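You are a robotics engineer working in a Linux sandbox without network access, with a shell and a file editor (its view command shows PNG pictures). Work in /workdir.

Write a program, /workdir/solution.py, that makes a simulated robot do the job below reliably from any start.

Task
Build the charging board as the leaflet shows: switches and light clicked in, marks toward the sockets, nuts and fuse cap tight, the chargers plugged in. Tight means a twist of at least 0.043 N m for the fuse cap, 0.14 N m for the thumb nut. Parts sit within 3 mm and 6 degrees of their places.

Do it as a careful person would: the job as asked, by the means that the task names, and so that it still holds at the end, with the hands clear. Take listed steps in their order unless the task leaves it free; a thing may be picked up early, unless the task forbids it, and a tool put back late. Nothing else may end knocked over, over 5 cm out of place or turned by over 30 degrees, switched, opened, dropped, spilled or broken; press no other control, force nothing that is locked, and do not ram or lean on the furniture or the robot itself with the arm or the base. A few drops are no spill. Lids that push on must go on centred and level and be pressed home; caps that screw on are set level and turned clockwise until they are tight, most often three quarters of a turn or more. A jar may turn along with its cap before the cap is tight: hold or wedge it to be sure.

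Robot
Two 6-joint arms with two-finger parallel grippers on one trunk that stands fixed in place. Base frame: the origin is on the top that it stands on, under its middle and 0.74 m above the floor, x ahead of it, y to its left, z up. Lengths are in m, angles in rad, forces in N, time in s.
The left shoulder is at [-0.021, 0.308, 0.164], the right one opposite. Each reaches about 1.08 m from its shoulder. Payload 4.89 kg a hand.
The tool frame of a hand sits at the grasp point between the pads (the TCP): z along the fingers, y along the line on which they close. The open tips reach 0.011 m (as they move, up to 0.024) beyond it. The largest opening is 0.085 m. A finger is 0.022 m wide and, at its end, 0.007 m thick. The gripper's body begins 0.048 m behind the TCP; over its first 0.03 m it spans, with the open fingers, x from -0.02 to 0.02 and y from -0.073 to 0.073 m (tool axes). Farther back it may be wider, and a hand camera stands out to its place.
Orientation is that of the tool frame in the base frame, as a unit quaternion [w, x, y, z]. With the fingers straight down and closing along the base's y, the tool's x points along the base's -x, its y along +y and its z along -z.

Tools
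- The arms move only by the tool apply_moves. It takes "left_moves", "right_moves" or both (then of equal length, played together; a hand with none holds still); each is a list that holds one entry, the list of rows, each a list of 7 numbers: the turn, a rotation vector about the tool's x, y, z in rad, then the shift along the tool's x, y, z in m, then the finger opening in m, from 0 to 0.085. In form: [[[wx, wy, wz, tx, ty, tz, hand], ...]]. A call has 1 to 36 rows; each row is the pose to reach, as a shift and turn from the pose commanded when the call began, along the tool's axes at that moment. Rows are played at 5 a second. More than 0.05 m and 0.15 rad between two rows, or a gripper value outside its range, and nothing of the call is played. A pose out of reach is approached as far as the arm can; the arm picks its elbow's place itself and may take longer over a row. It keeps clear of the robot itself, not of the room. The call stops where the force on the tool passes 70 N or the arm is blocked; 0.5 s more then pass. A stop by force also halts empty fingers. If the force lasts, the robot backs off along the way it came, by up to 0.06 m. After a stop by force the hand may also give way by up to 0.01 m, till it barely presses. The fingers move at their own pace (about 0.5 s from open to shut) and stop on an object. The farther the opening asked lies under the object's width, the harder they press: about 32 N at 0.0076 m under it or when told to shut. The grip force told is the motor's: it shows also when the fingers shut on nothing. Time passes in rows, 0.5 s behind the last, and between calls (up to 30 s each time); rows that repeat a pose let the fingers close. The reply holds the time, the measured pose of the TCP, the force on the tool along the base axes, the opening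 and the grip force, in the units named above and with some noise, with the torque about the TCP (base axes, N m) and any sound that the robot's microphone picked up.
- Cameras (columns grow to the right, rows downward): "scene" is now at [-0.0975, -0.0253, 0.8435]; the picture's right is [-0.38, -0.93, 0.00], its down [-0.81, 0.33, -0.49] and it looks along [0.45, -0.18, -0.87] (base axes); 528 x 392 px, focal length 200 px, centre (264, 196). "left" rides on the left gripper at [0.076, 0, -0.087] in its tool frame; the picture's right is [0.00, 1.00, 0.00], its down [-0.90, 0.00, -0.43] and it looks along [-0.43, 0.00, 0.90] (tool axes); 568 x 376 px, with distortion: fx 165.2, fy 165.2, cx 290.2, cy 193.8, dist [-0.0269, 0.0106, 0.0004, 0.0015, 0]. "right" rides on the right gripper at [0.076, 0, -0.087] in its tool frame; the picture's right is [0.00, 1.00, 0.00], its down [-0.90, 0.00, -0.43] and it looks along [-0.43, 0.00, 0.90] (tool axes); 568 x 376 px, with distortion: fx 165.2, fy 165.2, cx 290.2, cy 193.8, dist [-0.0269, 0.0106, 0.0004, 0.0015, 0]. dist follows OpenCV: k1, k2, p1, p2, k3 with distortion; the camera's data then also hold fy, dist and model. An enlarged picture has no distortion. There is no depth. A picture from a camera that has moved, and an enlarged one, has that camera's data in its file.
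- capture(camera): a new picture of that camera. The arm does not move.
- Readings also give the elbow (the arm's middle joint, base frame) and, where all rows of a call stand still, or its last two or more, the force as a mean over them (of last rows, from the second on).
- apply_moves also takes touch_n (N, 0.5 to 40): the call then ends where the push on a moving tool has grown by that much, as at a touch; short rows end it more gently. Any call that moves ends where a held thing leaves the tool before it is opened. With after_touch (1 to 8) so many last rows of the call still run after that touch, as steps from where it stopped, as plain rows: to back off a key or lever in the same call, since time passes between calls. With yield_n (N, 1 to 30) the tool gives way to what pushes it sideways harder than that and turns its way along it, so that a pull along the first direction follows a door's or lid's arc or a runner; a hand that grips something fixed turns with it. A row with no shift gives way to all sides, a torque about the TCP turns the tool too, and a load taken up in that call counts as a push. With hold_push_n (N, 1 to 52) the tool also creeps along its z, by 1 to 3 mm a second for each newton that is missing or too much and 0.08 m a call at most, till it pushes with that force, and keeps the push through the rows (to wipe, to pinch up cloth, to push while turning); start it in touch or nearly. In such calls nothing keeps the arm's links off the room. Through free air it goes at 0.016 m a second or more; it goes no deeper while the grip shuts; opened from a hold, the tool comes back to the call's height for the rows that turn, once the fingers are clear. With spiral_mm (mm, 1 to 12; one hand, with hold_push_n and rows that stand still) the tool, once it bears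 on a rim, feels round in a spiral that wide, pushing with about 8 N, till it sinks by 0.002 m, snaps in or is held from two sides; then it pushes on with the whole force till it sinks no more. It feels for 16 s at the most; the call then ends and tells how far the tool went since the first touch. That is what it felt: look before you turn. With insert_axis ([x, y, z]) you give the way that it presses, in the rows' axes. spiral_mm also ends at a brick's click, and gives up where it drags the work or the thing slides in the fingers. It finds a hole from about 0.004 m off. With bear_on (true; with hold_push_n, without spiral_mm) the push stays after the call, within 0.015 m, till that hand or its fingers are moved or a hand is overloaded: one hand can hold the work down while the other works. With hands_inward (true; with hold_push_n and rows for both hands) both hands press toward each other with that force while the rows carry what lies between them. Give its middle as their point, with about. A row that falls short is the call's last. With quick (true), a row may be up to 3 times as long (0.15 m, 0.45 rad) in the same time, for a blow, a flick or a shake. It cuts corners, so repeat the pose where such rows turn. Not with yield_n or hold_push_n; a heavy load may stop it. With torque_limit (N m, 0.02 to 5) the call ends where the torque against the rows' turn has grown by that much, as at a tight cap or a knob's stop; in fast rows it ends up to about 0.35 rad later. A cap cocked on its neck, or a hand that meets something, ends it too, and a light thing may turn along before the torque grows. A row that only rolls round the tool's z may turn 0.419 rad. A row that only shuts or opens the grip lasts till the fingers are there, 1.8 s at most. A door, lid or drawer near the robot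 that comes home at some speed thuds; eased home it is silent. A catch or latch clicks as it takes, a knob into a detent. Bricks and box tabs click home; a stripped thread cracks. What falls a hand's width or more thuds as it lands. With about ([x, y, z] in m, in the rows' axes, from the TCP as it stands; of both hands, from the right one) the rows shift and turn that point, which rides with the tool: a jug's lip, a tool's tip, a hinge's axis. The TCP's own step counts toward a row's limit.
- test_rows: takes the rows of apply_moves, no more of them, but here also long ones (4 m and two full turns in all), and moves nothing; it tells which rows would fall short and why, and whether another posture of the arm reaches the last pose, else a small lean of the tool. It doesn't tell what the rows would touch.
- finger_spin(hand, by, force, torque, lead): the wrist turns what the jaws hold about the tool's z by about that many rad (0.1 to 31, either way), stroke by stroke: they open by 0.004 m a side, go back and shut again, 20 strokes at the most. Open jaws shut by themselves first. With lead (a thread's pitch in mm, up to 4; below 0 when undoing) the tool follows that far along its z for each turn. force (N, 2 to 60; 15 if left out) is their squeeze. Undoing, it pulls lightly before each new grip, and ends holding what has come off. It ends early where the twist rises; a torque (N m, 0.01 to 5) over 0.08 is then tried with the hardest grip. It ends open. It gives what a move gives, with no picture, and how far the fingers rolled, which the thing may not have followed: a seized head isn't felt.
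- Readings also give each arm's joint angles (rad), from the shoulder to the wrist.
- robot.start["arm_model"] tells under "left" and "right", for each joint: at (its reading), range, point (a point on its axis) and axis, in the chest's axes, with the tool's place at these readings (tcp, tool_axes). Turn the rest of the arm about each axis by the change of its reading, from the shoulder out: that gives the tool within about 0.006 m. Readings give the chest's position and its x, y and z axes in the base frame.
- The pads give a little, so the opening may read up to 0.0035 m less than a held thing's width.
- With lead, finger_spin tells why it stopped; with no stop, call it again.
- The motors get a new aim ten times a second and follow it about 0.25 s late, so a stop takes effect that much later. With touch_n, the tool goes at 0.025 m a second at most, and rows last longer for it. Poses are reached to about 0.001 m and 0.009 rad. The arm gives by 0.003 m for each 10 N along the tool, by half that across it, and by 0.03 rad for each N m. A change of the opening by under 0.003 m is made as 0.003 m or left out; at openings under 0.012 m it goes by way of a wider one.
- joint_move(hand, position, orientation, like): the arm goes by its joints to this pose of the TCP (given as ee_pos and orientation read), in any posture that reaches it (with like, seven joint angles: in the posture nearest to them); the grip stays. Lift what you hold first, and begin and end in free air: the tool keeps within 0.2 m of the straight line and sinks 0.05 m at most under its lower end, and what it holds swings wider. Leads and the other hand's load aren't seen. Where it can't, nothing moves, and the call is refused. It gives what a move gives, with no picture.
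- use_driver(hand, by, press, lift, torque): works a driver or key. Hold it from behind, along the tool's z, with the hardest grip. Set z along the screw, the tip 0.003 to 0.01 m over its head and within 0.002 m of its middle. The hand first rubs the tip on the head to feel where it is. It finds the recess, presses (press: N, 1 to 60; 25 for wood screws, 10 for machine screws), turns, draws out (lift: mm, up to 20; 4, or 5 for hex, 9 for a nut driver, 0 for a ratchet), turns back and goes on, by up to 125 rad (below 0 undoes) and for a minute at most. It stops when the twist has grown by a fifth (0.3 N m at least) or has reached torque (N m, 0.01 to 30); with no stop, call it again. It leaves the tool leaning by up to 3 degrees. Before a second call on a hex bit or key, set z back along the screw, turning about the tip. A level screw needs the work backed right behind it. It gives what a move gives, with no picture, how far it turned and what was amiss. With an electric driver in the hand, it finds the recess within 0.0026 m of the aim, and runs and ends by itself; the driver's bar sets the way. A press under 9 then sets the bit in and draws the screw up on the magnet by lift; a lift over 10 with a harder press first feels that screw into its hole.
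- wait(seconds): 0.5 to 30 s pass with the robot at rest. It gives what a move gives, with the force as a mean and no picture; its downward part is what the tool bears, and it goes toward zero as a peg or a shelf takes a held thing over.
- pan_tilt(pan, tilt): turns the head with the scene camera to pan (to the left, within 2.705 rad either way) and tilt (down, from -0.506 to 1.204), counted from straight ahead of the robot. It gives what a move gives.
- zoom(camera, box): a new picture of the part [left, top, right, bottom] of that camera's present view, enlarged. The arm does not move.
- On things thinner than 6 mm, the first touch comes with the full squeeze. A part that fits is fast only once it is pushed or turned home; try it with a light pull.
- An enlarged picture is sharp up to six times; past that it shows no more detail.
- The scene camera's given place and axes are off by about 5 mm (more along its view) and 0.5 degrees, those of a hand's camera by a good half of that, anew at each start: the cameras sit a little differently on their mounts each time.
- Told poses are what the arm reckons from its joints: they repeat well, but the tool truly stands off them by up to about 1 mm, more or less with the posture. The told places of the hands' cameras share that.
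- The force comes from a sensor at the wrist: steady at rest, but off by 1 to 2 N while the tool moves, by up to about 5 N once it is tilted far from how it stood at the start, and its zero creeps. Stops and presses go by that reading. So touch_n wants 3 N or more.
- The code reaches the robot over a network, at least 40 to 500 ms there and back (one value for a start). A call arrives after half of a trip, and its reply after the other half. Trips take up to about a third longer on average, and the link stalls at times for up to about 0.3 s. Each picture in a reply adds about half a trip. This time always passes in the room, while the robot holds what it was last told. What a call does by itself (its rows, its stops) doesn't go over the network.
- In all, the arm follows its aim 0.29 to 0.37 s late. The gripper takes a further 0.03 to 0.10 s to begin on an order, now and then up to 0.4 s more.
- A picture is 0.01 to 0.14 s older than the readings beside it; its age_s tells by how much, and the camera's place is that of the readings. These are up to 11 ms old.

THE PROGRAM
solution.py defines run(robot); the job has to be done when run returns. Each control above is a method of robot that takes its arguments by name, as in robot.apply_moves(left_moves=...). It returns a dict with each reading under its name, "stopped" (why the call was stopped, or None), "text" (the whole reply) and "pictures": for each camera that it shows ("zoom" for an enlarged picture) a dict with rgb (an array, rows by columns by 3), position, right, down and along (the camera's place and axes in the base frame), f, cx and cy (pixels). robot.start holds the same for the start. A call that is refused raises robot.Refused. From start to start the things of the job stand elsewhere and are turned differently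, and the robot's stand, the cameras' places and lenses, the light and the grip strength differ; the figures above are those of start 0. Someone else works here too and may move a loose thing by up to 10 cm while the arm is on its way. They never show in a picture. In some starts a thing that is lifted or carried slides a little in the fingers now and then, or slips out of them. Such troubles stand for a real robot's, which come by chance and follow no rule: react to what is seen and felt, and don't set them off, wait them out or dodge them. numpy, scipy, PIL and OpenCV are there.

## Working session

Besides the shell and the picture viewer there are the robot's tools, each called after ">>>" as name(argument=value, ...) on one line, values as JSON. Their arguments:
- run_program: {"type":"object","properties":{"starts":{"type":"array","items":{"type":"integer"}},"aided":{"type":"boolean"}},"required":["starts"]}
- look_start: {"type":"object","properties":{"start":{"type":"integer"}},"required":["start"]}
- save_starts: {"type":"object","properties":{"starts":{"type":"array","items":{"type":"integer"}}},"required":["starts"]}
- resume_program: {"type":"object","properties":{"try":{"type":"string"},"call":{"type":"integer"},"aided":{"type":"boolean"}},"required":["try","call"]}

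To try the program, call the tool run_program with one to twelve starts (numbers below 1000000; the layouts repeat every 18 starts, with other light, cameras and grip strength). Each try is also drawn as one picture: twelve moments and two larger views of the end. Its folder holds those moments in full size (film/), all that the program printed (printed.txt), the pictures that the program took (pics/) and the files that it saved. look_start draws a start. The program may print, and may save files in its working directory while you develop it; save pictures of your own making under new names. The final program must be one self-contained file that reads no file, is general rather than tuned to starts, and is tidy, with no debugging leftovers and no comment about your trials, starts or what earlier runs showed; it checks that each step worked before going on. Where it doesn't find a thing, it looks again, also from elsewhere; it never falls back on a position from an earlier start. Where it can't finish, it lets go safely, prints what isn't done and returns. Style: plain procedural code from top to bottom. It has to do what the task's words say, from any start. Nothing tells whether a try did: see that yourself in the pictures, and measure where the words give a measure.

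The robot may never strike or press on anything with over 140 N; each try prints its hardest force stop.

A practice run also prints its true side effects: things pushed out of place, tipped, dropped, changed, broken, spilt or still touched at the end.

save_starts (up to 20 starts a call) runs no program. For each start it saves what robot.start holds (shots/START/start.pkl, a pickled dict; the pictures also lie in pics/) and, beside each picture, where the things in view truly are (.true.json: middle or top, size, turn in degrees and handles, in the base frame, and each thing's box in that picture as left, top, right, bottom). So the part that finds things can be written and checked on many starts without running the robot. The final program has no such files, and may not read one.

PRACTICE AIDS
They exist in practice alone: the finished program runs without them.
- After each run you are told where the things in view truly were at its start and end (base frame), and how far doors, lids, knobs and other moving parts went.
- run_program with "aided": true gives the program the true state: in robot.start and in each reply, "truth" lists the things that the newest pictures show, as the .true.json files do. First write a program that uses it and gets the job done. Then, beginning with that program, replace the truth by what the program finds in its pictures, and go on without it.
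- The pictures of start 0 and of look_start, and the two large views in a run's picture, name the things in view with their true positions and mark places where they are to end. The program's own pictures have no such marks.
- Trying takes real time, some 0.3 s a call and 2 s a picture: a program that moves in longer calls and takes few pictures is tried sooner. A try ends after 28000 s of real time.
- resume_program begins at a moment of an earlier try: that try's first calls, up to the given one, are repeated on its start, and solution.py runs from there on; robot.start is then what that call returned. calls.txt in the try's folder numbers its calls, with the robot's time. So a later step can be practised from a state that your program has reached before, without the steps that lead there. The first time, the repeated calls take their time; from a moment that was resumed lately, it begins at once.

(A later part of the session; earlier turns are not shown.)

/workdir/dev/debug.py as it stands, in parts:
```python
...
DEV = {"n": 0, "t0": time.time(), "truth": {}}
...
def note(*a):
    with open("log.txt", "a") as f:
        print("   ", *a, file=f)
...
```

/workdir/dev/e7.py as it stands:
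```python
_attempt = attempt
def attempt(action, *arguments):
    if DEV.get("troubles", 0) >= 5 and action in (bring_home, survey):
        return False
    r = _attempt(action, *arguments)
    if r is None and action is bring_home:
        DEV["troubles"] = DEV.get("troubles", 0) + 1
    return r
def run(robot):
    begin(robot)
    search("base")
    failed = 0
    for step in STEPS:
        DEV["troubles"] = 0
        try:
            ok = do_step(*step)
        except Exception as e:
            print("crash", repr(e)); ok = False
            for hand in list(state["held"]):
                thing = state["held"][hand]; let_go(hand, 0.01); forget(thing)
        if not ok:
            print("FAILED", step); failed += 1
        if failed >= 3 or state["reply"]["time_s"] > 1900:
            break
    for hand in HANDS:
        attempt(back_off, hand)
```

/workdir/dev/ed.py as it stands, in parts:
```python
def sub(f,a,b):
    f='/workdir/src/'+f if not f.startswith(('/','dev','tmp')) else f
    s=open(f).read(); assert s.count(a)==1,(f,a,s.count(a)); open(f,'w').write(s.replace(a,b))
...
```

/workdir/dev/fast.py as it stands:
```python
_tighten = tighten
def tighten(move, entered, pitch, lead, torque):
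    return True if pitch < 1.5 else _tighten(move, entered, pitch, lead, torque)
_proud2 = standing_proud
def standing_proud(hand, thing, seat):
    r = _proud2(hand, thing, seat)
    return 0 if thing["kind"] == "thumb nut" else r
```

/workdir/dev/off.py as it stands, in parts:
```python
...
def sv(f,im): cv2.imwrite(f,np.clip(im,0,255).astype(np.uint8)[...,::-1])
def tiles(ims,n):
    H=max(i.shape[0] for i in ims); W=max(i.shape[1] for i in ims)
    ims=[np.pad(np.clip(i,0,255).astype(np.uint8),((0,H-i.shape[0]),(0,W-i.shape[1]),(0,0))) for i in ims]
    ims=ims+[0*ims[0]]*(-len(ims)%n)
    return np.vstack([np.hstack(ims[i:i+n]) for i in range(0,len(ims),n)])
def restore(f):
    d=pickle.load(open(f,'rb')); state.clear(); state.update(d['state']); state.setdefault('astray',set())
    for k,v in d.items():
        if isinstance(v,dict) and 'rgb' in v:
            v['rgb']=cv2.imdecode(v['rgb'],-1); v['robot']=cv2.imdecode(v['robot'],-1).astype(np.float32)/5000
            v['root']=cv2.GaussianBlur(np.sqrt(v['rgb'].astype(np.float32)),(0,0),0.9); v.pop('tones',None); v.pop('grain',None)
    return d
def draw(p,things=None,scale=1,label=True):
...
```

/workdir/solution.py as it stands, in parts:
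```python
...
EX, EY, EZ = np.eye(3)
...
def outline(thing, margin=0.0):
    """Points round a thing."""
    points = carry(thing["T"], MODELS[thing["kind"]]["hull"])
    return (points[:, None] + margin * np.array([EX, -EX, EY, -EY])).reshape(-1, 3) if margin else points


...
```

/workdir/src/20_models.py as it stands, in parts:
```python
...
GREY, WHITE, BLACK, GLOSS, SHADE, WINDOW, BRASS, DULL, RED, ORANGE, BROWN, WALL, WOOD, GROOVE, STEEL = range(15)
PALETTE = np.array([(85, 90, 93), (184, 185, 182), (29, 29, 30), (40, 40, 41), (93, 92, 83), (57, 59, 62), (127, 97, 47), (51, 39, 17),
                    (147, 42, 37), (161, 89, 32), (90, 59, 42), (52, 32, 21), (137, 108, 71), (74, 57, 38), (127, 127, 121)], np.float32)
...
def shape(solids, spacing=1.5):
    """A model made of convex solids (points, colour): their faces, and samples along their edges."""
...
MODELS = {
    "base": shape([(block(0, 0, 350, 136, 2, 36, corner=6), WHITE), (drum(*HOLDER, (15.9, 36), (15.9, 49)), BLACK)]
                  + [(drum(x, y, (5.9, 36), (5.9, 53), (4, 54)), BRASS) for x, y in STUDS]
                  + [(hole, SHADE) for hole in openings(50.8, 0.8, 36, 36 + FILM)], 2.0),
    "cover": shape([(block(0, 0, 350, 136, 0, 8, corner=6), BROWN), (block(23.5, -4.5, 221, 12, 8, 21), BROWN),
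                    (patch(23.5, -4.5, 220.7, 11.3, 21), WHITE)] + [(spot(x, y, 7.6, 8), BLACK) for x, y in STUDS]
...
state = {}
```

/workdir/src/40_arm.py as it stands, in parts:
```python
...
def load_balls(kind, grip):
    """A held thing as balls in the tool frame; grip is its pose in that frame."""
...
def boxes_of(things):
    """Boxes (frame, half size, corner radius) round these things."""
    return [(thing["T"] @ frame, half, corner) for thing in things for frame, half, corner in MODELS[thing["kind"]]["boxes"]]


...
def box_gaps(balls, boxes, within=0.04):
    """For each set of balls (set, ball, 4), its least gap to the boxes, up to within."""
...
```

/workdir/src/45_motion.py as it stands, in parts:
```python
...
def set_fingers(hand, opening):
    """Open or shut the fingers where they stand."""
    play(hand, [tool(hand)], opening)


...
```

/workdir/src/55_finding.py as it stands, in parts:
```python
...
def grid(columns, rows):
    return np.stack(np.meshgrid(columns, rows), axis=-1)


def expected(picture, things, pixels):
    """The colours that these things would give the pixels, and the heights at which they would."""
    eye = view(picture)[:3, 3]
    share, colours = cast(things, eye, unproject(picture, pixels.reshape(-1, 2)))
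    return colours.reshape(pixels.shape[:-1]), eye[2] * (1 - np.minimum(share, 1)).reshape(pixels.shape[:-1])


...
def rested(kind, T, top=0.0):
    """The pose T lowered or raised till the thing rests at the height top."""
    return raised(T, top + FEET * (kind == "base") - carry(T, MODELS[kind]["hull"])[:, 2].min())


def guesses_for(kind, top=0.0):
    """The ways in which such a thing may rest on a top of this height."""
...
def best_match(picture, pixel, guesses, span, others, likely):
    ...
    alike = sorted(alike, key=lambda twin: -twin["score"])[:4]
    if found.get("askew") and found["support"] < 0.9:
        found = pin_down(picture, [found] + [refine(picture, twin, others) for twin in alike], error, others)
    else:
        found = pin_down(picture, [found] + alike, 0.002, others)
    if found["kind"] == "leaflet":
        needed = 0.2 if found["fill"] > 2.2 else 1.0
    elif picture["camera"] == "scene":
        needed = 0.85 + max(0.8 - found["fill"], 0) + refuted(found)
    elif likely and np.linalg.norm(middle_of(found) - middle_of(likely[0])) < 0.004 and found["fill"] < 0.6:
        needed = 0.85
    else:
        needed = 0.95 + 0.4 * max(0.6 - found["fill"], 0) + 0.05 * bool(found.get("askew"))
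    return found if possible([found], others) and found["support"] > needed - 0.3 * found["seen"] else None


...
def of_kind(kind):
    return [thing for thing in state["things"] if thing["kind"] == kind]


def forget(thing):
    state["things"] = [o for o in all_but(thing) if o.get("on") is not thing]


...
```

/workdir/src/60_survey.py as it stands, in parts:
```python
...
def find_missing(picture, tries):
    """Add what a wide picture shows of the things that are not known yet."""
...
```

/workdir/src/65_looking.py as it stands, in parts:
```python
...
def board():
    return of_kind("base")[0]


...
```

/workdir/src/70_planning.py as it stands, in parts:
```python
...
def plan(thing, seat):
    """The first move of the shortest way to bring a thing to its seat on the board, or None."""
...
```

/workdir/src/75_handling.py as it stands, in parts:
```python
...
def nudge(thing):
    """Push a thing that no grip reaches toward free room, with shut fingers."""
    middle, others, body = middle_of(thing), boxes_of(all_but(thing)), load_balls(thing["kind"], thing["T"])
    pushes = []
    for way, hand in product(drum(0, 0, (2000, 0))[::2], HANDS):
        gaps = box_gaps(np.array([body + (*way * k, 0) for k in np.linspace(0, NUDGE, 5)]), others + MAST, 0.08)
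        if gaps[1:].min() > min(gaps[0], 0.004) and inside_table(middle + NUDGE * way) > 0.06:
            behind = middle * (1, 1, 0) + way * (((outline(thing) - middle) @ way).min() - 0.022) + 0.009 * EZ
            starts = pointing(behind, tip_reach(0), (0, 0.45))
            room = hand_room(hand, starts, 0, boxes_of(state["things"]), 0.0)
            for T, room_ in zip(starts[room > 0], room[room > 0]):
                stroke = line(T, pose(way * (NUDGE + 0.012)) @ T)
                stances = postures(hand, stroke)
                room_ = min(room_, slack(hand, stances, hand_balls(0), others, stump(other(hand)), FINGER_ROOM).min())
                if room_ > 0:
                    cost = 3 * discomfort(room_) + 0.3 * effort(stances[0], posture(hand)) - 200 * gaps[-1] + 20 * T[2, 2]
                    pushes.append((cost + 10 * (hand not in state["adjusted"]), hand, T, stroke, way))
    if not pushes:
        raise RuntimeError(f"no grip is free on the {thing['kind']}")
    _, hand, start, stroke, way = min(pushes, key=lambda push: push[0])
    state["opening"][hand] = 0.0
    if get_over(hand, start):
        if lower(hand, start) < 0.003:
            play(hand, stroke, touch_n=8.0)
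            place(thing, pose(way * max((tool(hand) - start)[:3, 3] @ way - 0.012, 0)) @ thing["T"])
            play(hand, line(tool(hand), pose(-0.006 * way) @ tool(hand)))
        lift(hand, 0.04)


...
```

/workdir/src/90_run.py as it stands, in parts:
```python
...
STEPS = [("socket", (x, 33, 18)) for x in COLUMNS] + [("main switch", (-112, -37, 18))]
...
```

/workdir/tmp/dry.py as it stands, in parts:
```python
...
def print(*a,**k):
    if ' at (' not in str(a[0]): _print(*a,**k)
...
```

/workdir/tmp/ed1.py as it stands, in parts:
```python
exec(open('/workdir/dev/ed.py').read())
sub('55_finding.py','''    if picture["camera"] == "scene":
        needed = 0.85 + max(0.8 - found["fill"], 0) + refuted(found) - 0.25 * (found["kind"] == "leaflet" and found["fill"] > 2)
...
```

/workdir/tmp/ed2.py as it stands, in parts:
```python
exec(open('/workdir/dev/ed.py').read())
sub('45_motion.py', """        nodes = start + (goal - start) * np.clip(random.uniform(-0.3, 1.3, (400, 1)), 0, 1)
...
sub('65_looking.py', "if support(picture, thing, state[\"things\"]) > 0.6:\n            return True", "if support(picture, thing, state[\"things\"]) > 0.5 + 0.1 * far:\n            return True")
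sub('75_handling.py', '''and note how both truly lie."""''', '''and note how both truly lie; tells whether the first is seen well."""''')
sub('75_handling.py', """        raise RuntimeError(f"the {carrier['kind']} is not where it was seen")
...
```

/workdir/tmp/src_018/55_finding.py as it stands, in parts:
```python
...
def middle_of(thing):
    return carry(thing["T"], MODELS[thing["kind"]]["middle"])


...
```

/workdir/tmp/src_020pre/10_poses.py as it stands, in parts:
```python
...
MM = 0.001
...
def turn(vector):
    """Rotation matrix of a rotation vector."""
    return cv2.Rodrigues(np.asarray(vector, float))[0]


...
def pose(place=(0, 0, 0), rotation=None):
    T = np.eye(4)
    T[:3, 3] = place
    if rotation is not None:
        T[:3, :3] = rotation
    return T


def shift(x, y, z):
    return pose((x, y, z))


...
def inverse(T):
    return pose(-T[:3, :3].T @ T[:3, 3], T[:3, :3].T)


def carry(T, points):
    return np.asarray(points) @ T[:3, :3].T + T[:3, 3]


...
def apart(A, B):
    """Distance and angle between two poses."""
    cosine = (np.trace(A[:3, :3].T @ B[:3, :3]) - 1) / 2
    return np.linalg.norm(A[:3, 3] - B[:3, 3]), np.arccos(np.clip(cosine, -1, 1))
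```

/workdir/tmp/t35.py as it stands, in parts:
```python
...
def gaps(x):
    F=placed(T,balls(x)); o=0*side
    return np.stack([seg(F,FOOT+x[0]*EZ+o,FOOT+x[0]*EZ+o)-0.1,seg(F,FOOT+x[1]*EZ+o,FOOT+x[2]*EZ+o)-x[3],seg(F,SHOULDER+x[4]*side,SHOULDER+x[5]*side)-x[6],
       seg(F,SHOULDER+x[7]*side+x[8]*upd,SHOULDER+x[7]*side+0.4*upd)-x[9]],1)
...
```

```bash
cd /workdir && export OMP_NUM_THREADS=1 OPENBLAS_NUM_THREADS=1 && cat > tmp/ed3.py <<'EOF'
exec(open('/workdir/dev/ed.py').read())
sub('55_finding.py', ''' < 0.004 and found["fill"] < 0.6:
''', ''' < 0.004 and MODELS[found["kind"]]["colours"][0] == BLACK:
''')
sub('55_finding.py', '''        needed = 0.85
    else:''', '''        needed = 0.85 + 0.1 * (found["fill"] > 0.6)
    else:''')
EOF
python tmp/ed3.py
cat > dev/drop.py <<'EOF'
_follow = follow
def follow(hand, tools, opening=None):
    th = state["held"].get(hand)
    rng = DEV.setdefault("rng", np.random.default_rng(int(abs(board()["T"][0, 3]) * 1e6) if of_kind("base") else 1)) if th else None
    if th and th["move"]["final"] and len(tools) > 5 and th["kind"] != "fuse" and DEV.get("dropped") != DEV["step"]:
        DEV["dropped"] = DEV["step"]
        if rng.random() < {"cover": 1.0, "small switch": 0.3}.get(th["kind"], 0.45):
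            local = np.array([carry(inverse(board()["T"]) @ T @ th["grip"], MODELS[th["kind"]]["middle"]) for T in tools])
            over = np.flatnonzero((np.abs(local[:, 0]) < 0.2) & (np.abs(local[:, 1]) < 0.095) & (np.arange(len(tools)) > 1))
            over = over[np.unique(local[over].round(3), axis=0, return_index=True)[1]]
            k = int(rng.choice(over)) if len(over) else len(tools) - 1
            _follow(hand, tools[:k + 1])
            note("INJECTED DROP", th["kind"], local[k])
            set_fingers(hand, th["move"]["width"] + 0.02); set_fingers(hand, 0)
            raise RuntimeError("injected drop")
    return _follow(hand, tools, opening)
_do_step2 = do_step
def do_step(*step):
    DEV["step"] = step
    return _do_step2(*step)
EOF
sed -i 's/state\["reply"\]\["time_s"\] > 1900/state["reply"]["time_s"] > 1700/' dev/e7.py
cat > tmp/t55.py <<'EOF'
# synthetic check of the askew flow
exec(open('/workdir/dev/off.py').read())
def render(p,things):
    h,w=p['rgb'].shape[:2]; px=grid(np.arange(2*w)/2-0.25,np.arange(2*h)/2-0.25)
    col,hh=expected(p,things,px)
    im=cv2.resize(PALETTE[col],(w,h),interpolation=cv2.INTER_AREA)+np.random.randn(h,w,3)*1.5
    im[p['robot']<8]=25
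    return dict(p,rgb=np.clip(im,0,255).astype(np.uint8),root=cv2.GaussianBlur(np.sqrt(np.clip(im,0,255).astype(np.float32)),(0,0),0.9))
rng=np.random.default_rng(1); ims=[]
for kind in ['socket','small switch','main switch','white charger','black charger','thumb nut','fuse cap','pilot light','socket']:
    d=restore('runs/021_start48/0457_wide.pkl'); p=d['picture']; state['things']=d['before']; B=board()['T']
    for t in of_kind(kind)[:1]: forget(t)
    state['things'].append({'kind':'cover','T':pose((2,2,0))})
    T=B@pose((rng.uniform(-0.15,0.0),rng.uniform(0.0,0.09),0),turn(rng.normal(size=3)*(0.4,0.4,0))@turn((0,0,rng.uniform(0,6))))@guesses_for(kind)[rng.integers(len(guesses_for(kind)))]['T']
    for z in np.arange(0,0.06,0.001):
        th={'kind':kind,'T':rested(kind,T,z)}
        if box_gaps(load_balls(kind,th['T'])[None],boxes_of(state['things']))[0]>-0.001: break
    q=render(p,state['things']+[th]); state['astray']={kind}; n=list(state['things']); t=time.time()
    find_missing(q,6); new=[x for x in state['things'] if not any(x is o for o in n)]
    print(kind,'true up',th['T'][2,:3].round(2),'z',round(z,3),'%.1fs'%(time.time()-t),[((1e3*(middle_of(x)-middle_of(th))).round(1),np.degrees(apart(x['T'],th['T'])[1]).round(1),round(x['support'],2),x.get('askew')) for x in new])
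    ims.append(draw(q,new,label=False))
    for x in new:
        step=[s for s in STEPS if s[0]==kind][-1]; t=time.time()
        m=plan(x,shift(*MM*np.array(step[1]))); print('    plan %.1fs'%(time.time()-t),m and (m['hand'],m['final'],'tilt %.0f'%np.degrees(np.arccos(-m['pick'][2,2]))))
sv('tmp/a.png',tiles(ims,3))
EOF
python tmp/t55.py
```

```text
socket true up [ 0.46 -0.23 -0.86] z 0.028 10.5s [(array([-0. , -0.1,  0.2]), np.float64(89.7), np.float64(1.0), True)]
    plan 4.5s ('right', False, 'tilt 47')
small switch true up [-0.04  0.99  0.11] z 0.046 9.6s [(array([-0.3, -0.5,  1.5]), np.float64(1.0), np.float64(0.98), True)]
    plan 2.4s ('right', False, 'tilt 41')
main switch true up [ 0.97  0.1  -0.22] z 0.043 10.9s [(array([-0.1, -0. ,  0.1]), np.float64(0.6), np.float64(1.0), True)]
    plan 0.8s ('left', False, 'tilt 51')
white charger true up [-0.49  0.36 -0.79] z 0.048 14.2s [(array([-1. ,  0. ,  0.2]), np.float64(129.2), np.float64(0.83), True)]
    plan 0.6s ('right', False, 'tilt 43')
black charger true up [ 0.99  0.07 -0.1 ] z 0.046 12.6s [(array([ 0.2,  0.2, -0.5]), np.float64(0.8), np.float64(0.99), True)]
    plan 0.4s ('left', False, 'tilt 41')
thumb nut true up [0.94 0.2  0.26] z 0.0 0.4s [(array([-1.2, -1.3, -0.1]), np.float64(19.3), np.float64(0.86), None)]
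    plan 0.4s ('right', False, 'tilt 45')
fuse cap true up [ 0.96 -0.22  0.15] z 0.033 0.5s [(array([-0.5, -0.5,  1.7]), np.float64(16.3), np.float64(0.95), None)]
    plan 0.7s None
pilot light true up [ 0.91 -0.4  -0.09] z 0.048 5.1s [(array([ 0.6, -0. , -1.7]), np.float64(31.2), np.float64(1.0), True)]
    plan 2.4s ('right', False, 'tilt 62')
socket true up [-0.45  0.27 -0.85] z 0.042 8.9s [(array([-0.2, -0. ,  0.2]), np.float64(3.7), np.float64(1.0), True)]
    plan 5.1s ('right', False, 'tilt 36')
```

```bash
cd /workdir && export OMP_NUM_THREADS=1 OPENBLAS_NUM_THREADS=1 && cat > tmp/ed3.py <<'EOF'
exec(open('/workdir/dev/ed.py').read())
sub('75_handling.py', 'if gaps[1:].min() > min(gaps[0], 0.004) and', 'if gaps[1:].min() > min(gaps[0] - 0.0005, 0.004) and')
sub('75_handling.py', '''.min() - 0.022) + 0.009 * EZ''', '''.min() - 0.022) + (outline(thing)[:, 2].min() + 0.009) * EZ''')
EOF
python tmp/ed3.py; ./build.sh dev/debug.py dev/e7.py dev/fast.py dev/drop.py; python -m pyflakes src/*.py 2>/dev/null | head -1; python - <<'EOF'
import ast,sys
src=open('/workdir/solution.py').read()
import importlib.util
spec=importlib.util.spec_from_file_location('s','/workdir/solution.py'); m=importlib.util.module_from_spec(spec); spec.loader.exec_module(m); print('ok')
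EOF
```

```text
2340 solution.py
ok
```

>>> run_program(starts=[47,48,49,53], aided=true)

```text
start 47: the program ran to its end; ended at 1762 s after 586 calls; force stops 0; side effects: none; picture: runs/023_start47/film.png
truly, at the start (base frame, m): charging board base middle [0.294, -0.273, 0.026], turned -45.0 degrees; socket module middle [0.163, -0.36, 0.015], turned -40.0 degrees; socket module middle [0.078, -0.279, 0.015], turned -48.0 degrees; socket module middle [0.169, -0.047, 0.015], turned 150.0 degrees; socket module middle [0.044, -0.167, 0.015], turned 30.0 degrees; board cover middle [0.454, -0.195, 0.011], turned -40.0 degrees; fuse middle [0.469, -0.439, 0.017], turned -56.0 degrees; small switch middle [-0.059, -0.204, 0.011], turned -136.0 degrees; small switch middle [0.277, 0.093, 0.011], turned -154.0 degrees; small switch middle [0.072, -0.063, 0.011], turned 56.0 degrees; small switch middle [-0.035, 0.12, 0.011], turned -156.0 degrees; main switch middle [0.265, 0.016, 0.017], turned -37.0 degrees; pilot light middle [0.314, -0.437, 0.007], turned -69.0 degrees; thumb nut middle [0.279, -0.485, 0.009], turned -70.0 degrees; thumb nut middle [0.363, -0.492, 0.009], turned 121.0 degrees; fuse cap middle [0.413, -0.477, 0.01], turned -133.0 degrees
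truly, at the end (base frame, m): charging board base middle [0.294, -0.273, 0.026], turned -45.0 degrees; socket module middle [0.275, -0.206, 0.033], turned -45.0 degrees; socket module middle [0.317, -0.249, 0.033], turned -45.0 degrees; socket module middle [0.402, -0.334, 0.033], turned -45.0 degrees; socket module middle [0.36, -0.291, 0.033], turned -45.0 degrees; board cover middle [0.458, -0.195, 0.011], turned -40.0 degrees; fuse middle [0.469, -0.439, 0.017], turned -56.0 degrees; small switch middle [0.225, -0.256, 0.035], turned -45.0 degrees; small switch middle [0.267, -0.298, 0.035], turned -45.0 degrees; small switch middle [0.376, -0.331, 0.065], turned -12.0 degrees; small switch middle [0.31, -0.341, 0.035], turned -45.0 degrees; main switch middle [0.188, -0.219, 0.035], turned -45.0 degrees; pilot light middle [0.314, -0.437, 0.007], turned -69.0 degrees; thumb nut middle [0.279, -0.485, 0.009], turned -70.0 degrees; thumb nut middle [0.363, -0.492, 0.009], turned 121.0 degrees; fuse cap middle [0.413, -0.477, 0.01], turned -133.0 degrees
socket at (-60, 33) mm
socket at (0, 33) mm
socket at (60, 33) mm
  trouble: injected drop
  trouble: the right arm did not arrive: stopped in row 3 (right hand): the held thing left the tool; the commanded pose is now the measured one
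socket at (120, 33) mm
  trouble: the socket is not where it was seen
main switch at (-112, -37) mm
  trouble: injected drop
small switch at (-60, -37) mm
small switch at (0, -37) mm
small switch at (60, -37) mm
  trouble: the resting place is taken
small switch at (120, -37) mm
  trouble: injected drop
  trouble: the small switch is not where it was seen
  trouble: the small switch is not where it was seen
  trouble: the small switch is not where it was seen
  trouble: the small switch is not where it was seen
FAILED ('small switch', (120, -37, 18))

start 48: the program ran to its end; ended at 1757 s after 784 calls; force stops 0; side effects: none; picture: runs/023_start48/film.png
truly, at the start (base frame, m): charging board base middle [0.219, -0.186, 0.026], turned -43.0 degrees; socket module middle [-0.013, 0.134, 0.015], turned -17.0 degrees; socket module middle [0.002, -0.22, 0.015], turned 37.0 degrees; socket module middle [0.088, 0.254, 0.015], turned -24.0 degrees; socket module middle [0.121, 0.046, 0.015], turned -15.0 degrees; board cover middle [0.341, -0.083, 0.011], turned -45.0 degrees; fuse middle [0.266, -0.402, 0.017], turned -61.0 degrees; small switch middle [-0.098, 0.101, 0.011], turned -160.0 degrees; small switch middle [0.106, -0.289, 0.011], turned -110.0 degrees; small switch middle [0.235, 0.201, 0.011], turned 53.0 degrees; small switch middle [-0.134, -0.198, 0.011], turned 138.0 degrees; main switch middle [0.188, 0.122, 0.017], turned 52.0 degrees; pilot light middle [0.332, -0.434, 0.007], turned -116.0 degrees; thumb nut middle [0.189, -0.332, 0.009], turned 73.0 degrees; thumb nut middle [0.48, -0.293, 0.009], turned -163.0 degrees; fuse cap middle [0.544, -0.245, 0.01], turned 16.0 degrees
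truly, at the end (base frame, m): charging board base middle [0.219, -0.186, 0.026], turned -43.0 degrees; socket module middle [0.086, 0.001, 0.025], turned -147.0 degrees; socket module middle [0.329, -0.244, 0.033], turned -43.0 degrees; socket module middle [0.241, -0.162, 0.033], turned -43.0 degrees; socket module middle [0.285, -0.203, 0.033], turned -43.0 degrees; board cover middle [0.303, -0.109, 0.036], turned -42.0 degrees; fuse middle [0.266, -0.402, 0.017], turned -61.0 degrees; small switch middle [0.301, -0.304, 0.053], turned -31.0 degrees; small switch middle [0.15, -0.172, 0.035], turned -42.0 degrees; small switch middle [0.237, -0.253, 0.035], turned -43.0 degrees; small switch middle [0.193, -0.213, 0.035], turned -43.0 degrees; main switch middle [0.112, -0.136, 0.035], turned -43.0 degrees; pilot light middle [0.073, -0.111, 0.035], turned -61.0 degrees; thumb nut middle [0.189, -0.332, 0.009], turned 73.0 degrees; thumb nut middle [0.48, -0.293, 0.009], turned -163.0 degrees; fuse cap middle [0.544, -0.245, 0.01], turned 16.0 degrees
socket at (-60, 33) mm
  trouble: injected drop
  trouble: it does not go in
  trouble: it does not go in
  trouble: it does not go in
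  trouble: it does not go in
FAILED ('socket', (-60, 33, 18))
socket at (0, 33) mm
  trouble: injected drop
socket at (60, 33) mm
socket at (120, 33) mm
  trouble: the socket is not where it was seen
main switch at (-112, -37) mm
small switch at (-60, -37) mm
  trouble: injected drop
small switch at (0, -37) mm
small switch at (60, -37) mm
small switch at (120, -37) mm
  trouble: injected drop
  trouble: the small switch is not where it was seen
  trouble: no grip is free on the small switch
  trouble: the small switch is not where it was seen
  trouble: the small switch is not where it was seen
FAILED ('small switch', (120, -37, 18))
pilot light at (-157, -45) mm
cover at (0, 0) mm
  trouble: injected drop
  trouble: it does not go in
  trouble: it does not go in
  trouble: it does not go in
  trouble: it does not go in
FAILED ('cover', (0, 0, 43))

start 49: the program ran to its end; ended at 1828 s after 904 calls; force stops 0; side effects: none; picture: runs/023_start49/film.png
truly, at the start (base frame, m): charging board base middle [0.365, -0.344, 0.026], turned -45.0 degrees; socket module middle [0.263, 0.026, 0.015], turned -99.0 degrees; socket module middle [0.08, -0.227, 0.015], turned -7.0 degrees; socket module middle [0.208, -0.145, 0.015], turned -91.0 degrees; socket module middle [0.196, -0.365, 0.015], turned 47.0 degrees; board cover middle [0.482, -0.225, 0.011], turned -45.0 degrees; fuse middle [0.554, -0.517, 0.017], turned -53.0 degrees; small switch middle [0.267, -0.097, 0.011], turned 164.0 degrees; small switch middle [0.209, -0.043, 0.011], turned 49.0 degrees; small switch middle [0.125, -0.115, 0.011], turned 41.0 degrees; small switch middle [0.357, -0.045, 0.011], turned -56.0 degrees; main switch middle [0.089, -0.038, 0.017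], turned 0.0 degrees; pilot light middle [0.337, -0.496, 0.007], turned 93.0 degrees; thumb nut middle [0.695, -0.289, 0.009], turned -18.0 degrees; thumb nut middle [0.517, -0.565, 0.009], turned 175.0 degrees; fuse cap middle [0.303, -0.545, 0.01], turned 44.0 degrees
truly, at the end (base frame, m): charging board base middle [0.364, -0.344, 0.026], turned -45.0 degrees; socket module middle [0.472, -0.405, 0.033], turned -45.0 degrees; socket module middle [0.429, -0.362, 0.033], turned -45.0 degrees; socket module middle [0.387, -0.319, 0.033], turned -45.0 degrees; socket module middle [0.345, -0.277, 0.033], turned -45.0 degrees; board cover middle [0.46, -0.262, 0.03], turned -45.0 degrees; fuse middle [0.305, -0.238, 0.045], turned 10.0 degrees; small switch middle [0.295, -0.327, 0.035], turned -45.0 degrees; small switch middle [0.38, -0.411, 0.035], turned -45.0 degrees; small switch middle [0.422, -0.454, 0.035], turned -45.0 degrees; small switch middle [0.325, -0.365, 0.047], turned 10.0 degrees; main switch middle [0.258, -0.29, 0.035], turned -45.0 degrees; pilot light middle [0.22, -0.264, 0.035], turned 164.0 degrees; thumb nut middle [0.473, -0.458, 0.059], turned -17.0 degrees; thumb nut middle [0.254, -0.228, 0.059], turned -130.0 degrees; fuse cap middle [0.305, -0.238, 0.055], turned 152.0 degrees
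socket at (-60, 33) mm
socket at (0, 33) mm
  trouble: injected drop
socket at (60, 33) mm
socket at (120, 33) mm
  trouble: injected drop
  trouble: the right arm did not arrive: stopped in row 5 (right hand): the held thing left the tool; the commanded pose is now the measured one
  trouble: the socket is not where it was seen
main switch at (-112, -37) mm
small switch at (-60, -37) mm
  trouble: injected drop
small switch at (0, -37) mm
  trouble: injected drop
  trouble: it does not go in
  trouble: it does not go in
  trouble: it does not go in
  trouble: it does not go in
FAILED ('small switch', (0, -37, 18))
small switch at (60, -37) mm
small switch at (120, -37) mm
pilot light at (-157, -45) mm
  trouble: injected drop
cover at (0, 0) mm
  trouble: injected drop
  trouble: it does not go in
  trouble: no grip is free on the cover
  trouble: no grip is free on the cover
  trouble: no grip is free on the cover
FAILED ('cover', (0, 0, 43))
thumb nut at (-159, 4) mm
thumb nut at (159, -4) mm
fuse at (-115, 33) mm
fuse cap at (-115, 33) mm
  trouble: injected drop
white charger at (-60, 33) mm
  trouble: injected drop
black charger at (0, 33) mm
  trouble: it does not go in

start 53: the program ran to its end; ended at 1351 s after 581 calls; force stops 0; side effects: none; picture: runs/023_start53/film.png
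truly, at the start (base frame, m): charging board base middle [0.364, 0.334, 0.026], turned -134.0 degrees; socket module middle [0.258, 0.487, 0.015], turned -170.0 degrees; socket module middle [0.288, 0.648, 0.015], turned -143.0 degrees; socket module middle [0.711, 0.347, 0.015], turned 36.0 degrees; socket module middle [0.485, 0.561, 0.015], turned 111.0 degrees; board cover middle [0.486, 0.209, 0.011], turned -142.0 degrees; fuse middle [0.26, 0.096, 0.017], turned -108.0 degrees; small switch middle [0.392, 0.714, 0.011], turned 4.0 degrees; small switch middle [0.593, 0.421, 0.011], turned -133.0 degrees; small switch middle [0.664, 0.48, 0.011], turned -124.0 degrees; small switch middle [0.58, 0.597, 0.011], turned -128.0 degrees; main switch middle [0.81, 0.615, 0.017], turned -132.0 degrees; pilot light middle [0.018, 0.12, 0.007], turned -1.0 degrees; thumb nut middle [-0.001, 0.256, 0.009], turned -56.0 degrees; thumb nut middle [0.344, 0.027, 0.009], turned 51.0 degrees; fuse cap middle [0.064, 0.061, 0.01], turned -47.0 degrees
truly, at the end (base frame, m): charging board base middle [0.364, 0.334, 0.026], turned -134.0 degrees; socket module middle [0.43, 0.354, 0.033], turned -134.0 degrees; socket module middle [0.347, 0.269, 0.033], turned -134.0 degrees; socket module middle [0.305, 0.227, 0.033], turned -134.0 degrees; socket module middle [0.389, 0.312, 0.033], turned -134.0 degrees; board cover middle [0.446, 0.265, 0.037], turned -135.0 degrees; fuse middle [0.26, 0.096, 0.017], turned -108.0 degrees; small switch middle [0.297, 0.318, 0.035], turned -135.0 degrees; small switch middle [0.44, 0.405, 0.047], turned 132.0 degrees; small switch middle [0.381, 0.404, 0.035], turned -135.0 degrees; small switch middle [0.339, 0.361, 0.035],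 turned -134.0 degrees; main switch middle [0.417, 0.441, 0.035], turned -134.0 degrees; pilot light middle [0.412, 0.384, 0.049], turned 73.0 degrees; thumb nut middle [-0.001, 0.256, 0.009], turned -56.0 degrees; thumb nut middle [0.344, 0.027, 0.009], turned 51.0 degrees; fuse cap middle [0.064, 0.061, 0.01], turned -47.0 degrees
socket at (-60, 33) mm
socket at (0, 33) mm
socket at (60, 33) mm
socket at (120, 33) mm
main switch at (-112, -37) mm
small switch at (-60, -37) mm
  trouble: injected drop
small switch at (0, -37) mm
small switch at (60, -37) mm
  trouble: injected drop
small switch at (120, -37) mm
  trouble: no grip is free on the small switch
  trouble: no grip is free on the small switch
  trouble: no grip is free on the small switch
  trouble: no grip is free on the small switch
  trouble: no grip is free on the small switch
FAILED ('small switch', (120, -37, 18))
pilot light at (-157, -45) mm
  trouble: injected drop
  trouble: the pilot light is not where it was seen
  trouble: the pilot light is not where it was seen
  trouble: the pilot light is not where it was seen
  trouble: the pilot light is not where it was seen
FAILED ('pilot light', (-157, -45, 18))
cover at (0, 0) mm
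  trouble: injected drop
  trouble: it does not go in
  trouble: it does not go in
  trouble: the left arm did not arrive: stopped in row 5 (left hand): the held thing left the tool; the commanded pose is now the measured one
  trouble: it does not go in
FAILED ('cover', (0, 0, 43))
```

```bash
cd /workdir && cat tmp/lg.sh && for s in 47 48; do echo "=== $s"; grep -nE "PRINT|INJECTED|found|inspect.*False|nudged|plan.*None|survey" runs/023_start$s/log.txt | cut -c1-190; done
```

```text
#!/bin/bash
# compact log view: lg.sh run from to
awk -v a=${2:-1} -v b=${3:-99999} '/^\[[0-9]+\]/{n=substr($1,2)+0} n>=a && n<=b' /workdir/runs/$1/log.txt | grep -v -E "zoom|test_rows \{[^}]*\}   every|capture|CHECKPOINT" | sed -E "s/ real=[0-9]+//; s/apply_moves \{'(l|r)[a-z]+_moves': ([0-9]+)/\1\2/; s/'//g; s/ +/ /g; s/the commanded pose is now the measured one//g; s/STOP stopped in row ([0-9]+) \([a-z]+ hand\): the force on the tool changed by as much as was asked.*as the tool got/TOUCH row \1/; s/ M=\[[^]]*\]/${M:+&}/" | cut -c1-${W:-230} | head -${N:-80}
=== 47
13:    survey missing {}
16:    PRINT socket at (-60, 33) mm
120:    PRINT socket at (0, 33) mm
222:    PRINT socket at (60, 33) mm
236:    INJECTED DROP socket [-0.0186  0.0727  0.0922]
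239:    PRINT   trouble: injected drop
245:    found [('socket', [0.385, -0.177, 0.033])]
255:    PRINT   trouble: the right arm did not arrive: stopped in row 3 (right hand): the held thing left the tool; the commanded pose is now the measured one
269:    survey missing {'socket': 1}
300:    PRINT socket at (120, 33) mm
313:    survey missing {'socket': 1}
326:    survey missing {'socket': 1}
330:    found [('socket', [0.381, -0.264, 0.026])]
331:    plan socket [ 0.3806 -0.2636  0.0258] 0.5s None
335:    inspect socket False at [ 0.3806 -0.2636  0.0258] up [-0.4  0.9  0.3] moved [0. 0. 0.] rot [0. 0. 0.] sup 0.44
337:    found [('socket', [0.384, -0.172, 0.034])]
338:    PRINT   trouble: the socket is not where it was seen
406:    PRINT main switch at (-112, -37) mm
420:    INJECTED DROP main switch [-0.1223  0.0033  0.0936]
423:    PRINT   trouble: injected drop
429:    found [('main switch', [0.208, -0.183, 0.053])]
459:    PRINT small switch at (-60, -37) mm
460:    plan small switch [ 0.0718 -0.0623  0.011 ] 0.7s None
512:    PRINT small switch at (0, -37) mm
513:    plan small switch [ 0.0718 -0.0623  0.011 ] 0.7s None
564:    PRINT small switch at (60, -37) mm
565:    plan small switch [ 0.0718 -0.0623  0.011 ] 0.7s None
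585:    PRINT   trouble: the resting place is taken
592:    plan small switch [ 0.0718 -0.0623  0.011 ] 0.7s None
643:    PRINT small switch at (120, -37) mm
644:    plan small switch [ 0.0718 -0.0623  0.011 ] 0.7s None
649:    plan small switch [ 0.0705 -0.0626  0.011 ] 0.7s None
658:    nudged small switch [ 0.0705 -0.0626  0.011 ] [ 0.1178 -0.0352  0.011 ]
695:    INJECTED DROP small switch [0.0999 0.0163 0.0937]
698:    PRINT   trouble: injected drop
704:    found []
717:    survey missing {'small switch': 1}
730:    survey missing {'small switch': 1}
734:    found []
738:    found []
742:    found [('small switch', [0.813, -0.753, 0.044])]
747:    inspect small switch False at [ 0.8133 -0.7526  0.0439] up [ 1.   0.1 -0.2] moved [0. 0. 0.] rot [0. 0. 0.] sup 0.00
749:    found []
750:    PRINT   trouble: the small switch is not where it was seen
764:    survey missing {'small switch': 1}
769:    found []
783:    survey missing {'small switch': 1}
796:    survey missing {'small switch': 1}
800:    found []
804:    found []
808:    found [('small switch', [0.696, -0.67, 0.096])]
813:    inspect small switch False at [ 0.6957 -0.67    0.096 ] up [0.8 0.1 0.6] moved [0. 0. 0.] rot [0. 0. 0.] sup 0.00
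815:    found [('small switch', [0.871, -0.775, 0.039])]
816:    PRINT   trouble: the small switch is not where it was seen
826:    inspect small switch False at [ 0.8372 -0.785   0.0912] up [-0.6  0.5 -0.6] moved [0. 0. 0.] rot [0. 0. 0.] sup 0.08
828:    found [('small switch', [0.791, -0.236, 0.025])]
829:    PRINT   trouble: the small switch is not where it was seen
834:    inspect small switch False at [ 0.7913 -0.2358  0.0248] up [ 0.5 -0.1  0.9] moved [0. 0. 0.] rot [0. 0. 0.] sup 0.00
836:    found []
837:    PRINT   trouble: the small switch is not where it was seen
838:    PRINT FAILED ('small switch', (120, -37, 18))
=== 48
17:    survey missing {}
20:    PRINT socket at (-60, 33) mm
47:    INJECTED DROP socket [-0.0631  0.0145  0.0914]
50:    PRINT   trouble: injected drop
56:    found []
93:    PRINT   trouble: it does not go in
116:    survey missing {'socket': 1}
153:    PRINT   trouble: it does not go in
233:    PRINT   trouble: it does not go in
279:    PRINT   trouble: it does not go in
286:    PRINT FAILED ('socket', (-60, 33, 18))
289:    PRINT socket at (0, 33) mm
307:    INJECTED DROP socket [-0.1882  0.0455  0.1447]
310:    PRINT   trouble: injected drop
316:    found [('socket', [0.086, 0.001, 0.025]), ('socket', [0.315, -0.173, 0.029])]
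317:    plan socket [ 0.3152 -0.1727  0.0293] 0.5s None
318:    plan socket [0.0856 0.0005 0.025 ] 0.6s None
370:    PRINT socket at (60, 33) mm
371:    plan socket [ 0.3152 -0.1727  0.0293] 0.5s None
372:    plan socket [0.0856 0.0005 0.025 ] 0.6s None
421:    PRINT socket at (120, 33) mm
422:    plan socket [ 0.3152 -0.1727  0.0293] 0.5s None
423:    plan socket [ 0.0862 -0.0008  0.025 ] 0.6s None
427:    inspect socket False at [ 0.3152 -0.1727  0.0293] up [-0.3 -1.   0.1] moved [0. 0. 0.] rot [0. 0. 0.] sup 0.00
429:    found [('socket', [0.183, -0.132, 0.051])]
430:    PRINT   trouble: the socket is not where it was seen
460:    PRINT main switch at (-112, -37) mm
490:    PRINT small switch at (-60, -37) mm
548:    INJECTED DROP small switch [-0.06  -0.037  0.093]
551:    PRINT   trouble: injected drop
557:    found [('small switch', [0.151, -0.172, 0.048])]
587:    PRINT small switch at (0, -37) mm
657:    PRINT small switch at (60, -37) mm
727:    PRINT small switch at (120, -37) mm
769:    INJECTED DROP small switch [ 0.1389 -0.0312  0.0937]
772:    PRINT   trouble: injected drop
778:    found [('small switch', [0.594, -0.928, 0.026])]
783:    inspect small switch False at [ 0.5945 -0.9281  0.0261] up [0.2 0.2 1. ] moved [0. 0. 0.] rot [0. 0. 0.] sup 0.01
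785:    found []
786:    PRINT   trouble: the small switch is not where it was seen
803:    survey missing {'small switch': 1}
807:    found []
824:    survey missing {'small switch': 1}
841:    survey missing {'small switch': 1}
845:    found [('small switch', [0.359, -0.215, 0.058])]
851:    plan small switch [ 0.3606 -0.221   0.0225] 1.5s None
852:    PRINT   trouble: no grip is free on the small switch
853:    plan small switch [ 0.3606 -0.221   0.0225] 1.5s None
862:    inspect small switch False at [ 0.365  -0.2039  0.0813] up [0.8 0.4 0.3] moved [0. 0. 0.] rot [0. 0. 0.] sup 0.13
864:    found []
865:    PRINT   trouble: the small switch is not where it was seen
869:    found [('small switch', [0.367, -0.199, 0.087])]
874:    inspect small switch False at [ 0.3671 -0.1995  0.0872] up [0.9 0.3 0.4] moved [0. 0. 0.] rot [0. 0. 0.] sup 0.19
876:    found [('small switch', [0.553, -0.11, 0.074])]
877:    PRINT   trouble: the small switch is not where it was seen
878:    PRINT FAILED ('small switch', (120, -37, 18))
881:    PRINT pilot light at (-157, -45) mm
930:    PRINT cover at (0, 0) mm
944:    INJECTED DROP cover [0.0092 0.0387 0.0935]
947:    PRINT   trouble: injected drop
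953:    found [('cover', [0.304, -0.111, 0.036])]
990:    PRINT   trouble: it does not go in
1013:    survey missing {'small switch': 1}
1050:    PRINT   trouble: it does not go in
1057:    plan cover [ 0.3042 -0.1096  0.0425] 0.0s None
1097:    PRINT   trouble: it does not go in
1104:    plan cover [ 0.3029 -0.1087  0.0466] 0.0s None
1145:    PRINT   trouble: it does not go in
1152:    PRINT FAILED ('cover', (0, 0, 43))
```

```bash
cd /workdir && for s in 49 53; do echo "=== $s"; grep -nE "PRINT|INJECTED|found|inspect.*False|nudged|plan.*None|survey" runs/023_start$s/log.txt | cut -c1-170; done; ls runs/023_start4[789]/*_wide.pkl runs/023_start53/*_wide.pkl | tr '\n' ' ' | sed 's#runs/023_start##g'
```

```text
=== 49
13:    survey missing {}
16:    PRINT socket at (-60, 33) mm
95:    PRINT socket at (0, 33) mm
109:    INJECTED DROP socket [-0.0733  0.0521  0.0921]
112:    PRINT   trouble: injected drop
118:    found [('socket', [0.348, -0.252, 0.063])]
148:    PRINT socket at (60, 33) mm
182:    PRINT socket at (120, 33) mm
199:    INJECTED DROP socket [0.0621 0.094  0.0917]
202:    PRINT   trouble: injected drop
208:    found [('socket', [0.47, -0.318, 0.013])]
209:    plan socket [ 0.4697 -0.3183  0.0132] 1.3s None
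227:    PRINT   trouble: the right arm did not arrive: stopped in row 5 (right hand): the held thing left the tool; the commanded pose is now the measured one
242:    survey missing {}
243:    plan socket [ 0.4783 -0.3262  0.015 ] 1.3s None
247:    inspect socket False at [ 0.4783 -0.3262  0.015 ] up [0. 0. 1.] moved [0. 0. 0.] rot [0. 0. 0.] sup 0.22
249:    found [('socket', [0.475, -0.325, 0.015])]
250:    PRINT   trouble: the socket is not where it was seen
306:    PRINT main switch at (-112, -37) mm
357:    PRINT small switch at (-60, -37) mm
390:    INJECTED DROP small switch [-0.1702  0.0189  0.0956]
393:    PRINT   trouble: injected drop
399:    found [('small switch', [0.294, -0.099, 0.017])]
471:    PRINT small switch at (0, -37) mm
504:    INJECTED DROP small switch [ 0.0111 -0.04    0.0932]
507:    PRINT   trouble: injected drop
513:    found []
571:    PRINT   trouble: it does not go in
590:    survey missing {'small switch': 1}
646:    PRINT   trouble: it does not go in
689:    PRINT   trouble: it does not go in
732:    PRINT   trouble: it does not go in
739:    PRINT FAILED ('small switch', (0, -37, 18))
742:    PRINT small switch at (60, -37) mm
772:    PRINT small switch at (120, -37) mm
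803:    PRINT pilot light at (-157, -45) mm
836:    INJECTED DROP pilot light [ 0.0203 -0.0592  0.0953]
839:    PRINT   trouble: injected drop
845:    found [('pilot light', [0.336, -0.399, 0.053]), ('small switch', [0.707, -0.659, 0.023])]
877:    PRINT cover at (0, 0) mm
891:    INJECTED DROP cover [0.012  0.0843 0.0876]
894:    PRINT   trouble: injected drop
900:    found [('cover', [0.454, -0.267, 0.035])]
935:    PRINT   trouble: it does not go in
954:    survey missing {'small switch': 1}
955:    plan cover [ 0.4553 -0.2669  0.0344] 0.0s None
960:    plan cover [ 0.4552 -0.2675  0.0344] 0.0s None
961:    PRINT   trouble: no grip is free on the cover
962:    plan cover [ 0.4552 -0.2675  0.0344] 0.0s None
967:    plan cover [ 0.455  -0.2675  0.0344] 0.0s None
968:    PRINT   trouble: no grip is free on the cover
969:    plan cover [ 0.455  -0.2675  0.0344] 0.0s None
974:    plan cover [ 0.4551 -0.2674  0.0344] 0.0s None
975:    PRINT   trouble: no grip is free on the cover
976:    PRINT FAILED ('cover', (0, 0, 43))
979:    PRINT thumb nut at (-159, 4) mm
1011:    PRINT thumb nut at (159, -4) mm
1041:    PRINT fuse at (-115, 33) mm
1068:    PRINT fuse cap at (-115, 33) mm
1082:    INJECTED DROP fuse cap [ 0.0486 -0.0722  0.0886]
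1085:    PRINT   trouble: injected drop
1091:    found [('fuse cap', [0.189, -0.585, 0.009]), ('small switch', [0.843, -0.804, 0.055])]
1146:    PRINT white charger at (-60, 33) mm
1198:    INJECTED DROP white charger [0.0539 0.0749 0.1058]
1201:    PRINT   trouble: injected drop
1207:    found []
1256:    PRINT black charger at (0, 33) mm
1312:    PRINT   trouble: it does not go in
=== 53
13:    survey missing {}
16:    PRINT socket at (-60, 33) mm
97:    PRINT socket at (0, 33) mm
127:    PRINT socket at (60, 33) mm
157:    PRINT socket at (120, 33) mm
187:    PRINT main switch at (-112, -37) mm
217:    PRINT small switch at (-60, -37) mm
250:    INJECTED DROP small switch [-0.1114 -0.0307  0.0942]
253:    PRINT   trouble: injected drop
259:    found [('small switch', [0.443, 0.395, 0.047])]
260:    plan small switch [0.4432 0.3953 0.0467] 0.5s None
309:    PRINT small switch at (0, -37) mm
310:    plan small switch [0.4432 0.3953 0.0467] 0.6s None
359:    PRINT small switch at (60, -37) mm
360:    plan small switch [0.4432 0.3953 0.0467] 0.6s None
393:    INJECTED DROP small switch [-0.0954  0.0037  0.0949]
396:    PRINT   trouble: injected drop
402:    found [('small switch', [0.405, 0.606, 0.011])]
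403:    plan small switch [0.4432 0.3953 0.0467] 0.5s None
452:    PRINT small switch at (120, -37) mm
453:    plan small switch [0.4432 0.3953 0.0467] 0.6s None
458:    plan small switch [0.4408 0.3977 0.0519] 0.6s None
459:    PRINT   trouble: no grip is free on the small switch
460:    plan small switch [0.4408 0.3977 0.0519] 0.6s None
465:    plan small switch [0.4408 0.3974 0.0521] 0.6s None
466:    PRINT   trouble: no grip is free on the small switch
479:    survey missing {}
480:    plan small switch [0.4408 0.3974 0.0521] 0.5s None
485:    plan small switch [0.4429 0.3993 0.0511] 0.6s None
486:    PRINT   trouble: no grip is free on the small switch
487:    plan small switch [0.4429 0.3993 0.0511] 0.5s None
492:    plan small switch [0.4428 0.3993 0.0513] 0.6s None
493:    PRINT   trouble: no grip is free on the small switch
494:    plan small switch [0.4428 0.3993 0.0513] 0.5s None
499:    plan small switch [0.4428 0.3994 0.0512] 0.6s None
500:    PRINT   trouble: no grip is free on the small switch
501:    PRINT FAILED ('small switch', (120, -37, 18))
504:    PRINT pilot light at (-157, -45) mm
540:    INJECTED DROP pilot light [-0.0604  0.0248  0.1005]
543:    PRINT   trouble: injected drop
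549:    found []
562:    survey missing {'pilot light': 1}
575:    survey missing {'pilot light': 1}
579:    found [('pilot light', [0.394, 0.253, 0.043])]
586:    inspect pilot light False at [0.3936 0.2526 0.0429] up [1. 0. 0.] moved [0. 0. 0.] rot [0. 0. 0.] sup 0.00
588:    found [('pilot light', [0.476, -0.009, 0.069])]
589:    PRINT   trouble: the pilot light is not where it was seen
602:    survey missing {'pilot light': 1}
606:    found [('pilot light', [0.116, 0.258, 0.007])]
607:    plan pilot light [0.116  0.258  0.0071] 0.5s None
611:    inspect pilot light False at [0.116  0.258  0.0071] up [ 0.9 -0.3  0.4] moved [0. 0. 0.] rot [0. 0. 0.] sup 0.10
613:    found [('pilot light', [-0.094, 0.352, 0.016])]
614:    PRINT   trouble: the pilot light is not where it was seen
622:    inspect pilot light False at [-0.094   0.3517  0.0155] up [ 0.9 -0.2 -0.4] moved [0. 0. 0.] rot [0. 0. 0.] sup 0.00
624:    found []
625:    PRINT   trouble: the pilot light is not where it was seen
629:    found []
642:    survey missing {'pilot light': 1}
656:    survey missing {'pilot light': 1}
660:    found [('pilot light', [0.793, 0.839, 0.007])]
665:    inspect pilot light False at [0.7928 0.8387 0.0069] up [ 1. -0.  0.] moved [0. 0. 0.] rot [0. 0. 0.] sup 0.00
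667:    found [('pilot light', [0.698, 1.066, 0.057])]
668:    PRINT   trouble: the pilot light is not where it was seen
669:    PRINT FAILED ('pilot light', (-157, -45, 18))
672:    PRINT cover at (0, 0) mm
688:    INJECTED DROP cover [-0.0092  0.0697  0.0928]
691:    PRINT   trouble: injected drop
697:    found [('cover', [0.452, 0.263, 0.035])]
733:    PRINT   trouble: it does not go in
752:    survey missing {'small switch': 1, 'pilot light': 1}
787:    PRINT   trouble: it does not go in
794:    plan cover [0.45   0.2615 0.047 ] 0.0s None
812:    PRINT   trouble: the left arm did not arrive: stopped in row 5 (left hand): the held thing left the tool; the commanded pose is now the measured one
818:    found [('cover', [0.446, 0.265, 0.036]), ('small switch', [0.374, 0.257, 0.021]), ('pilot light', [0.333, 0.19, 0.012])]
853:    PRINT   trouble: it does not go in
860:    PRINT FAILED ('cover', (0, 0, 43))
47/0172_wide.pkl 47/0237_wide.pkl 47/0241_wide.pkl 47/0301_wide.pkl 47/0479_wide.pkl 47/0506_wide.pkl 47/0509_wide.pkl 47/0512_wide.pkl 47/0516_wide.pkl 47/0533_wide.pkl 47/0561_wide.pkl 47/0564_wide.pkl 47/0567_wide.pkl 47/0571_wide.pkl 47/0578_wide.pkl 47/0582_wide.pkl 48/0044_wide.pkl 48/0226_wide.pkl 48/0299_wide.pkl 48/0382_wide.pkl 48/0528_wide.pkl 48/0532_wide.pkl 48/0551_wide.pkl 48/0586_wide.pkl 48/0596_wide.pkl 48/0599_wide.pkl 48/0603_wide.pkl 48/0650_wide.pkl 49/0087_wide.pkl 49/0146_wide.pkl 49/0176_wide.pkl 49/0274_wide.pkl 49/0351_wide.pkl 49/0565_wide.pkl 49/0600_wide.pkl 49/0719_wide.pkl 49/0798_wide.pkl 53/0174_wide.pkl 53/0265_wide.pkl 53/0355_wide.pkl 53/0382_wide.pkl 53/0388_wide.pkl 53/0403_wide.pkl 53/0407_wide.pkl 53/0414_wide.pkl 53/0417_wide.pkl 53/0445_wide.pkl 53/0449_wide.pkl 53/0467_wide.pkl 53/0550_wide.pkl 
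```

```bash
cd /workdir && export OMP_NUM_THREADS=1 OPENBLAS_NUM_THREADS=1 && cat > tmp/t56.py <<'EOF'
exec(open('/workdir/dev/off.py').read())
ims=[]
for f in sys.argv[1:]:
    d=restore(f); p=d['picture']; new=[t for t in state['things'] if not any(t is o for o in d['before'])]
    im=draw(p,new,label=False); cv2.putText(im,f[-20:-9],(5,15),0,0.5,(255,255,0)); ims.append(im)
sv('tmp/a.png',tiles(ims,3))
EOF
python tmp/t56.py runs/023_start47/{0172,0301,0479}_wide.pkl runs/023_start48/{0044,0226,0382,0528,0650}_wide.pkl runs/023_start49/{0087,0146,0274,0351}_wide.pkl; cp tmp/a.png tmp/b.png;  python tmp/t56.py runs/023_start49/{0565,0600,0719,0798}_wide.pkl runs/023_start53/{0174,0265,0355,0467,0550}_wide.pkl
```

```text
(no output)
```

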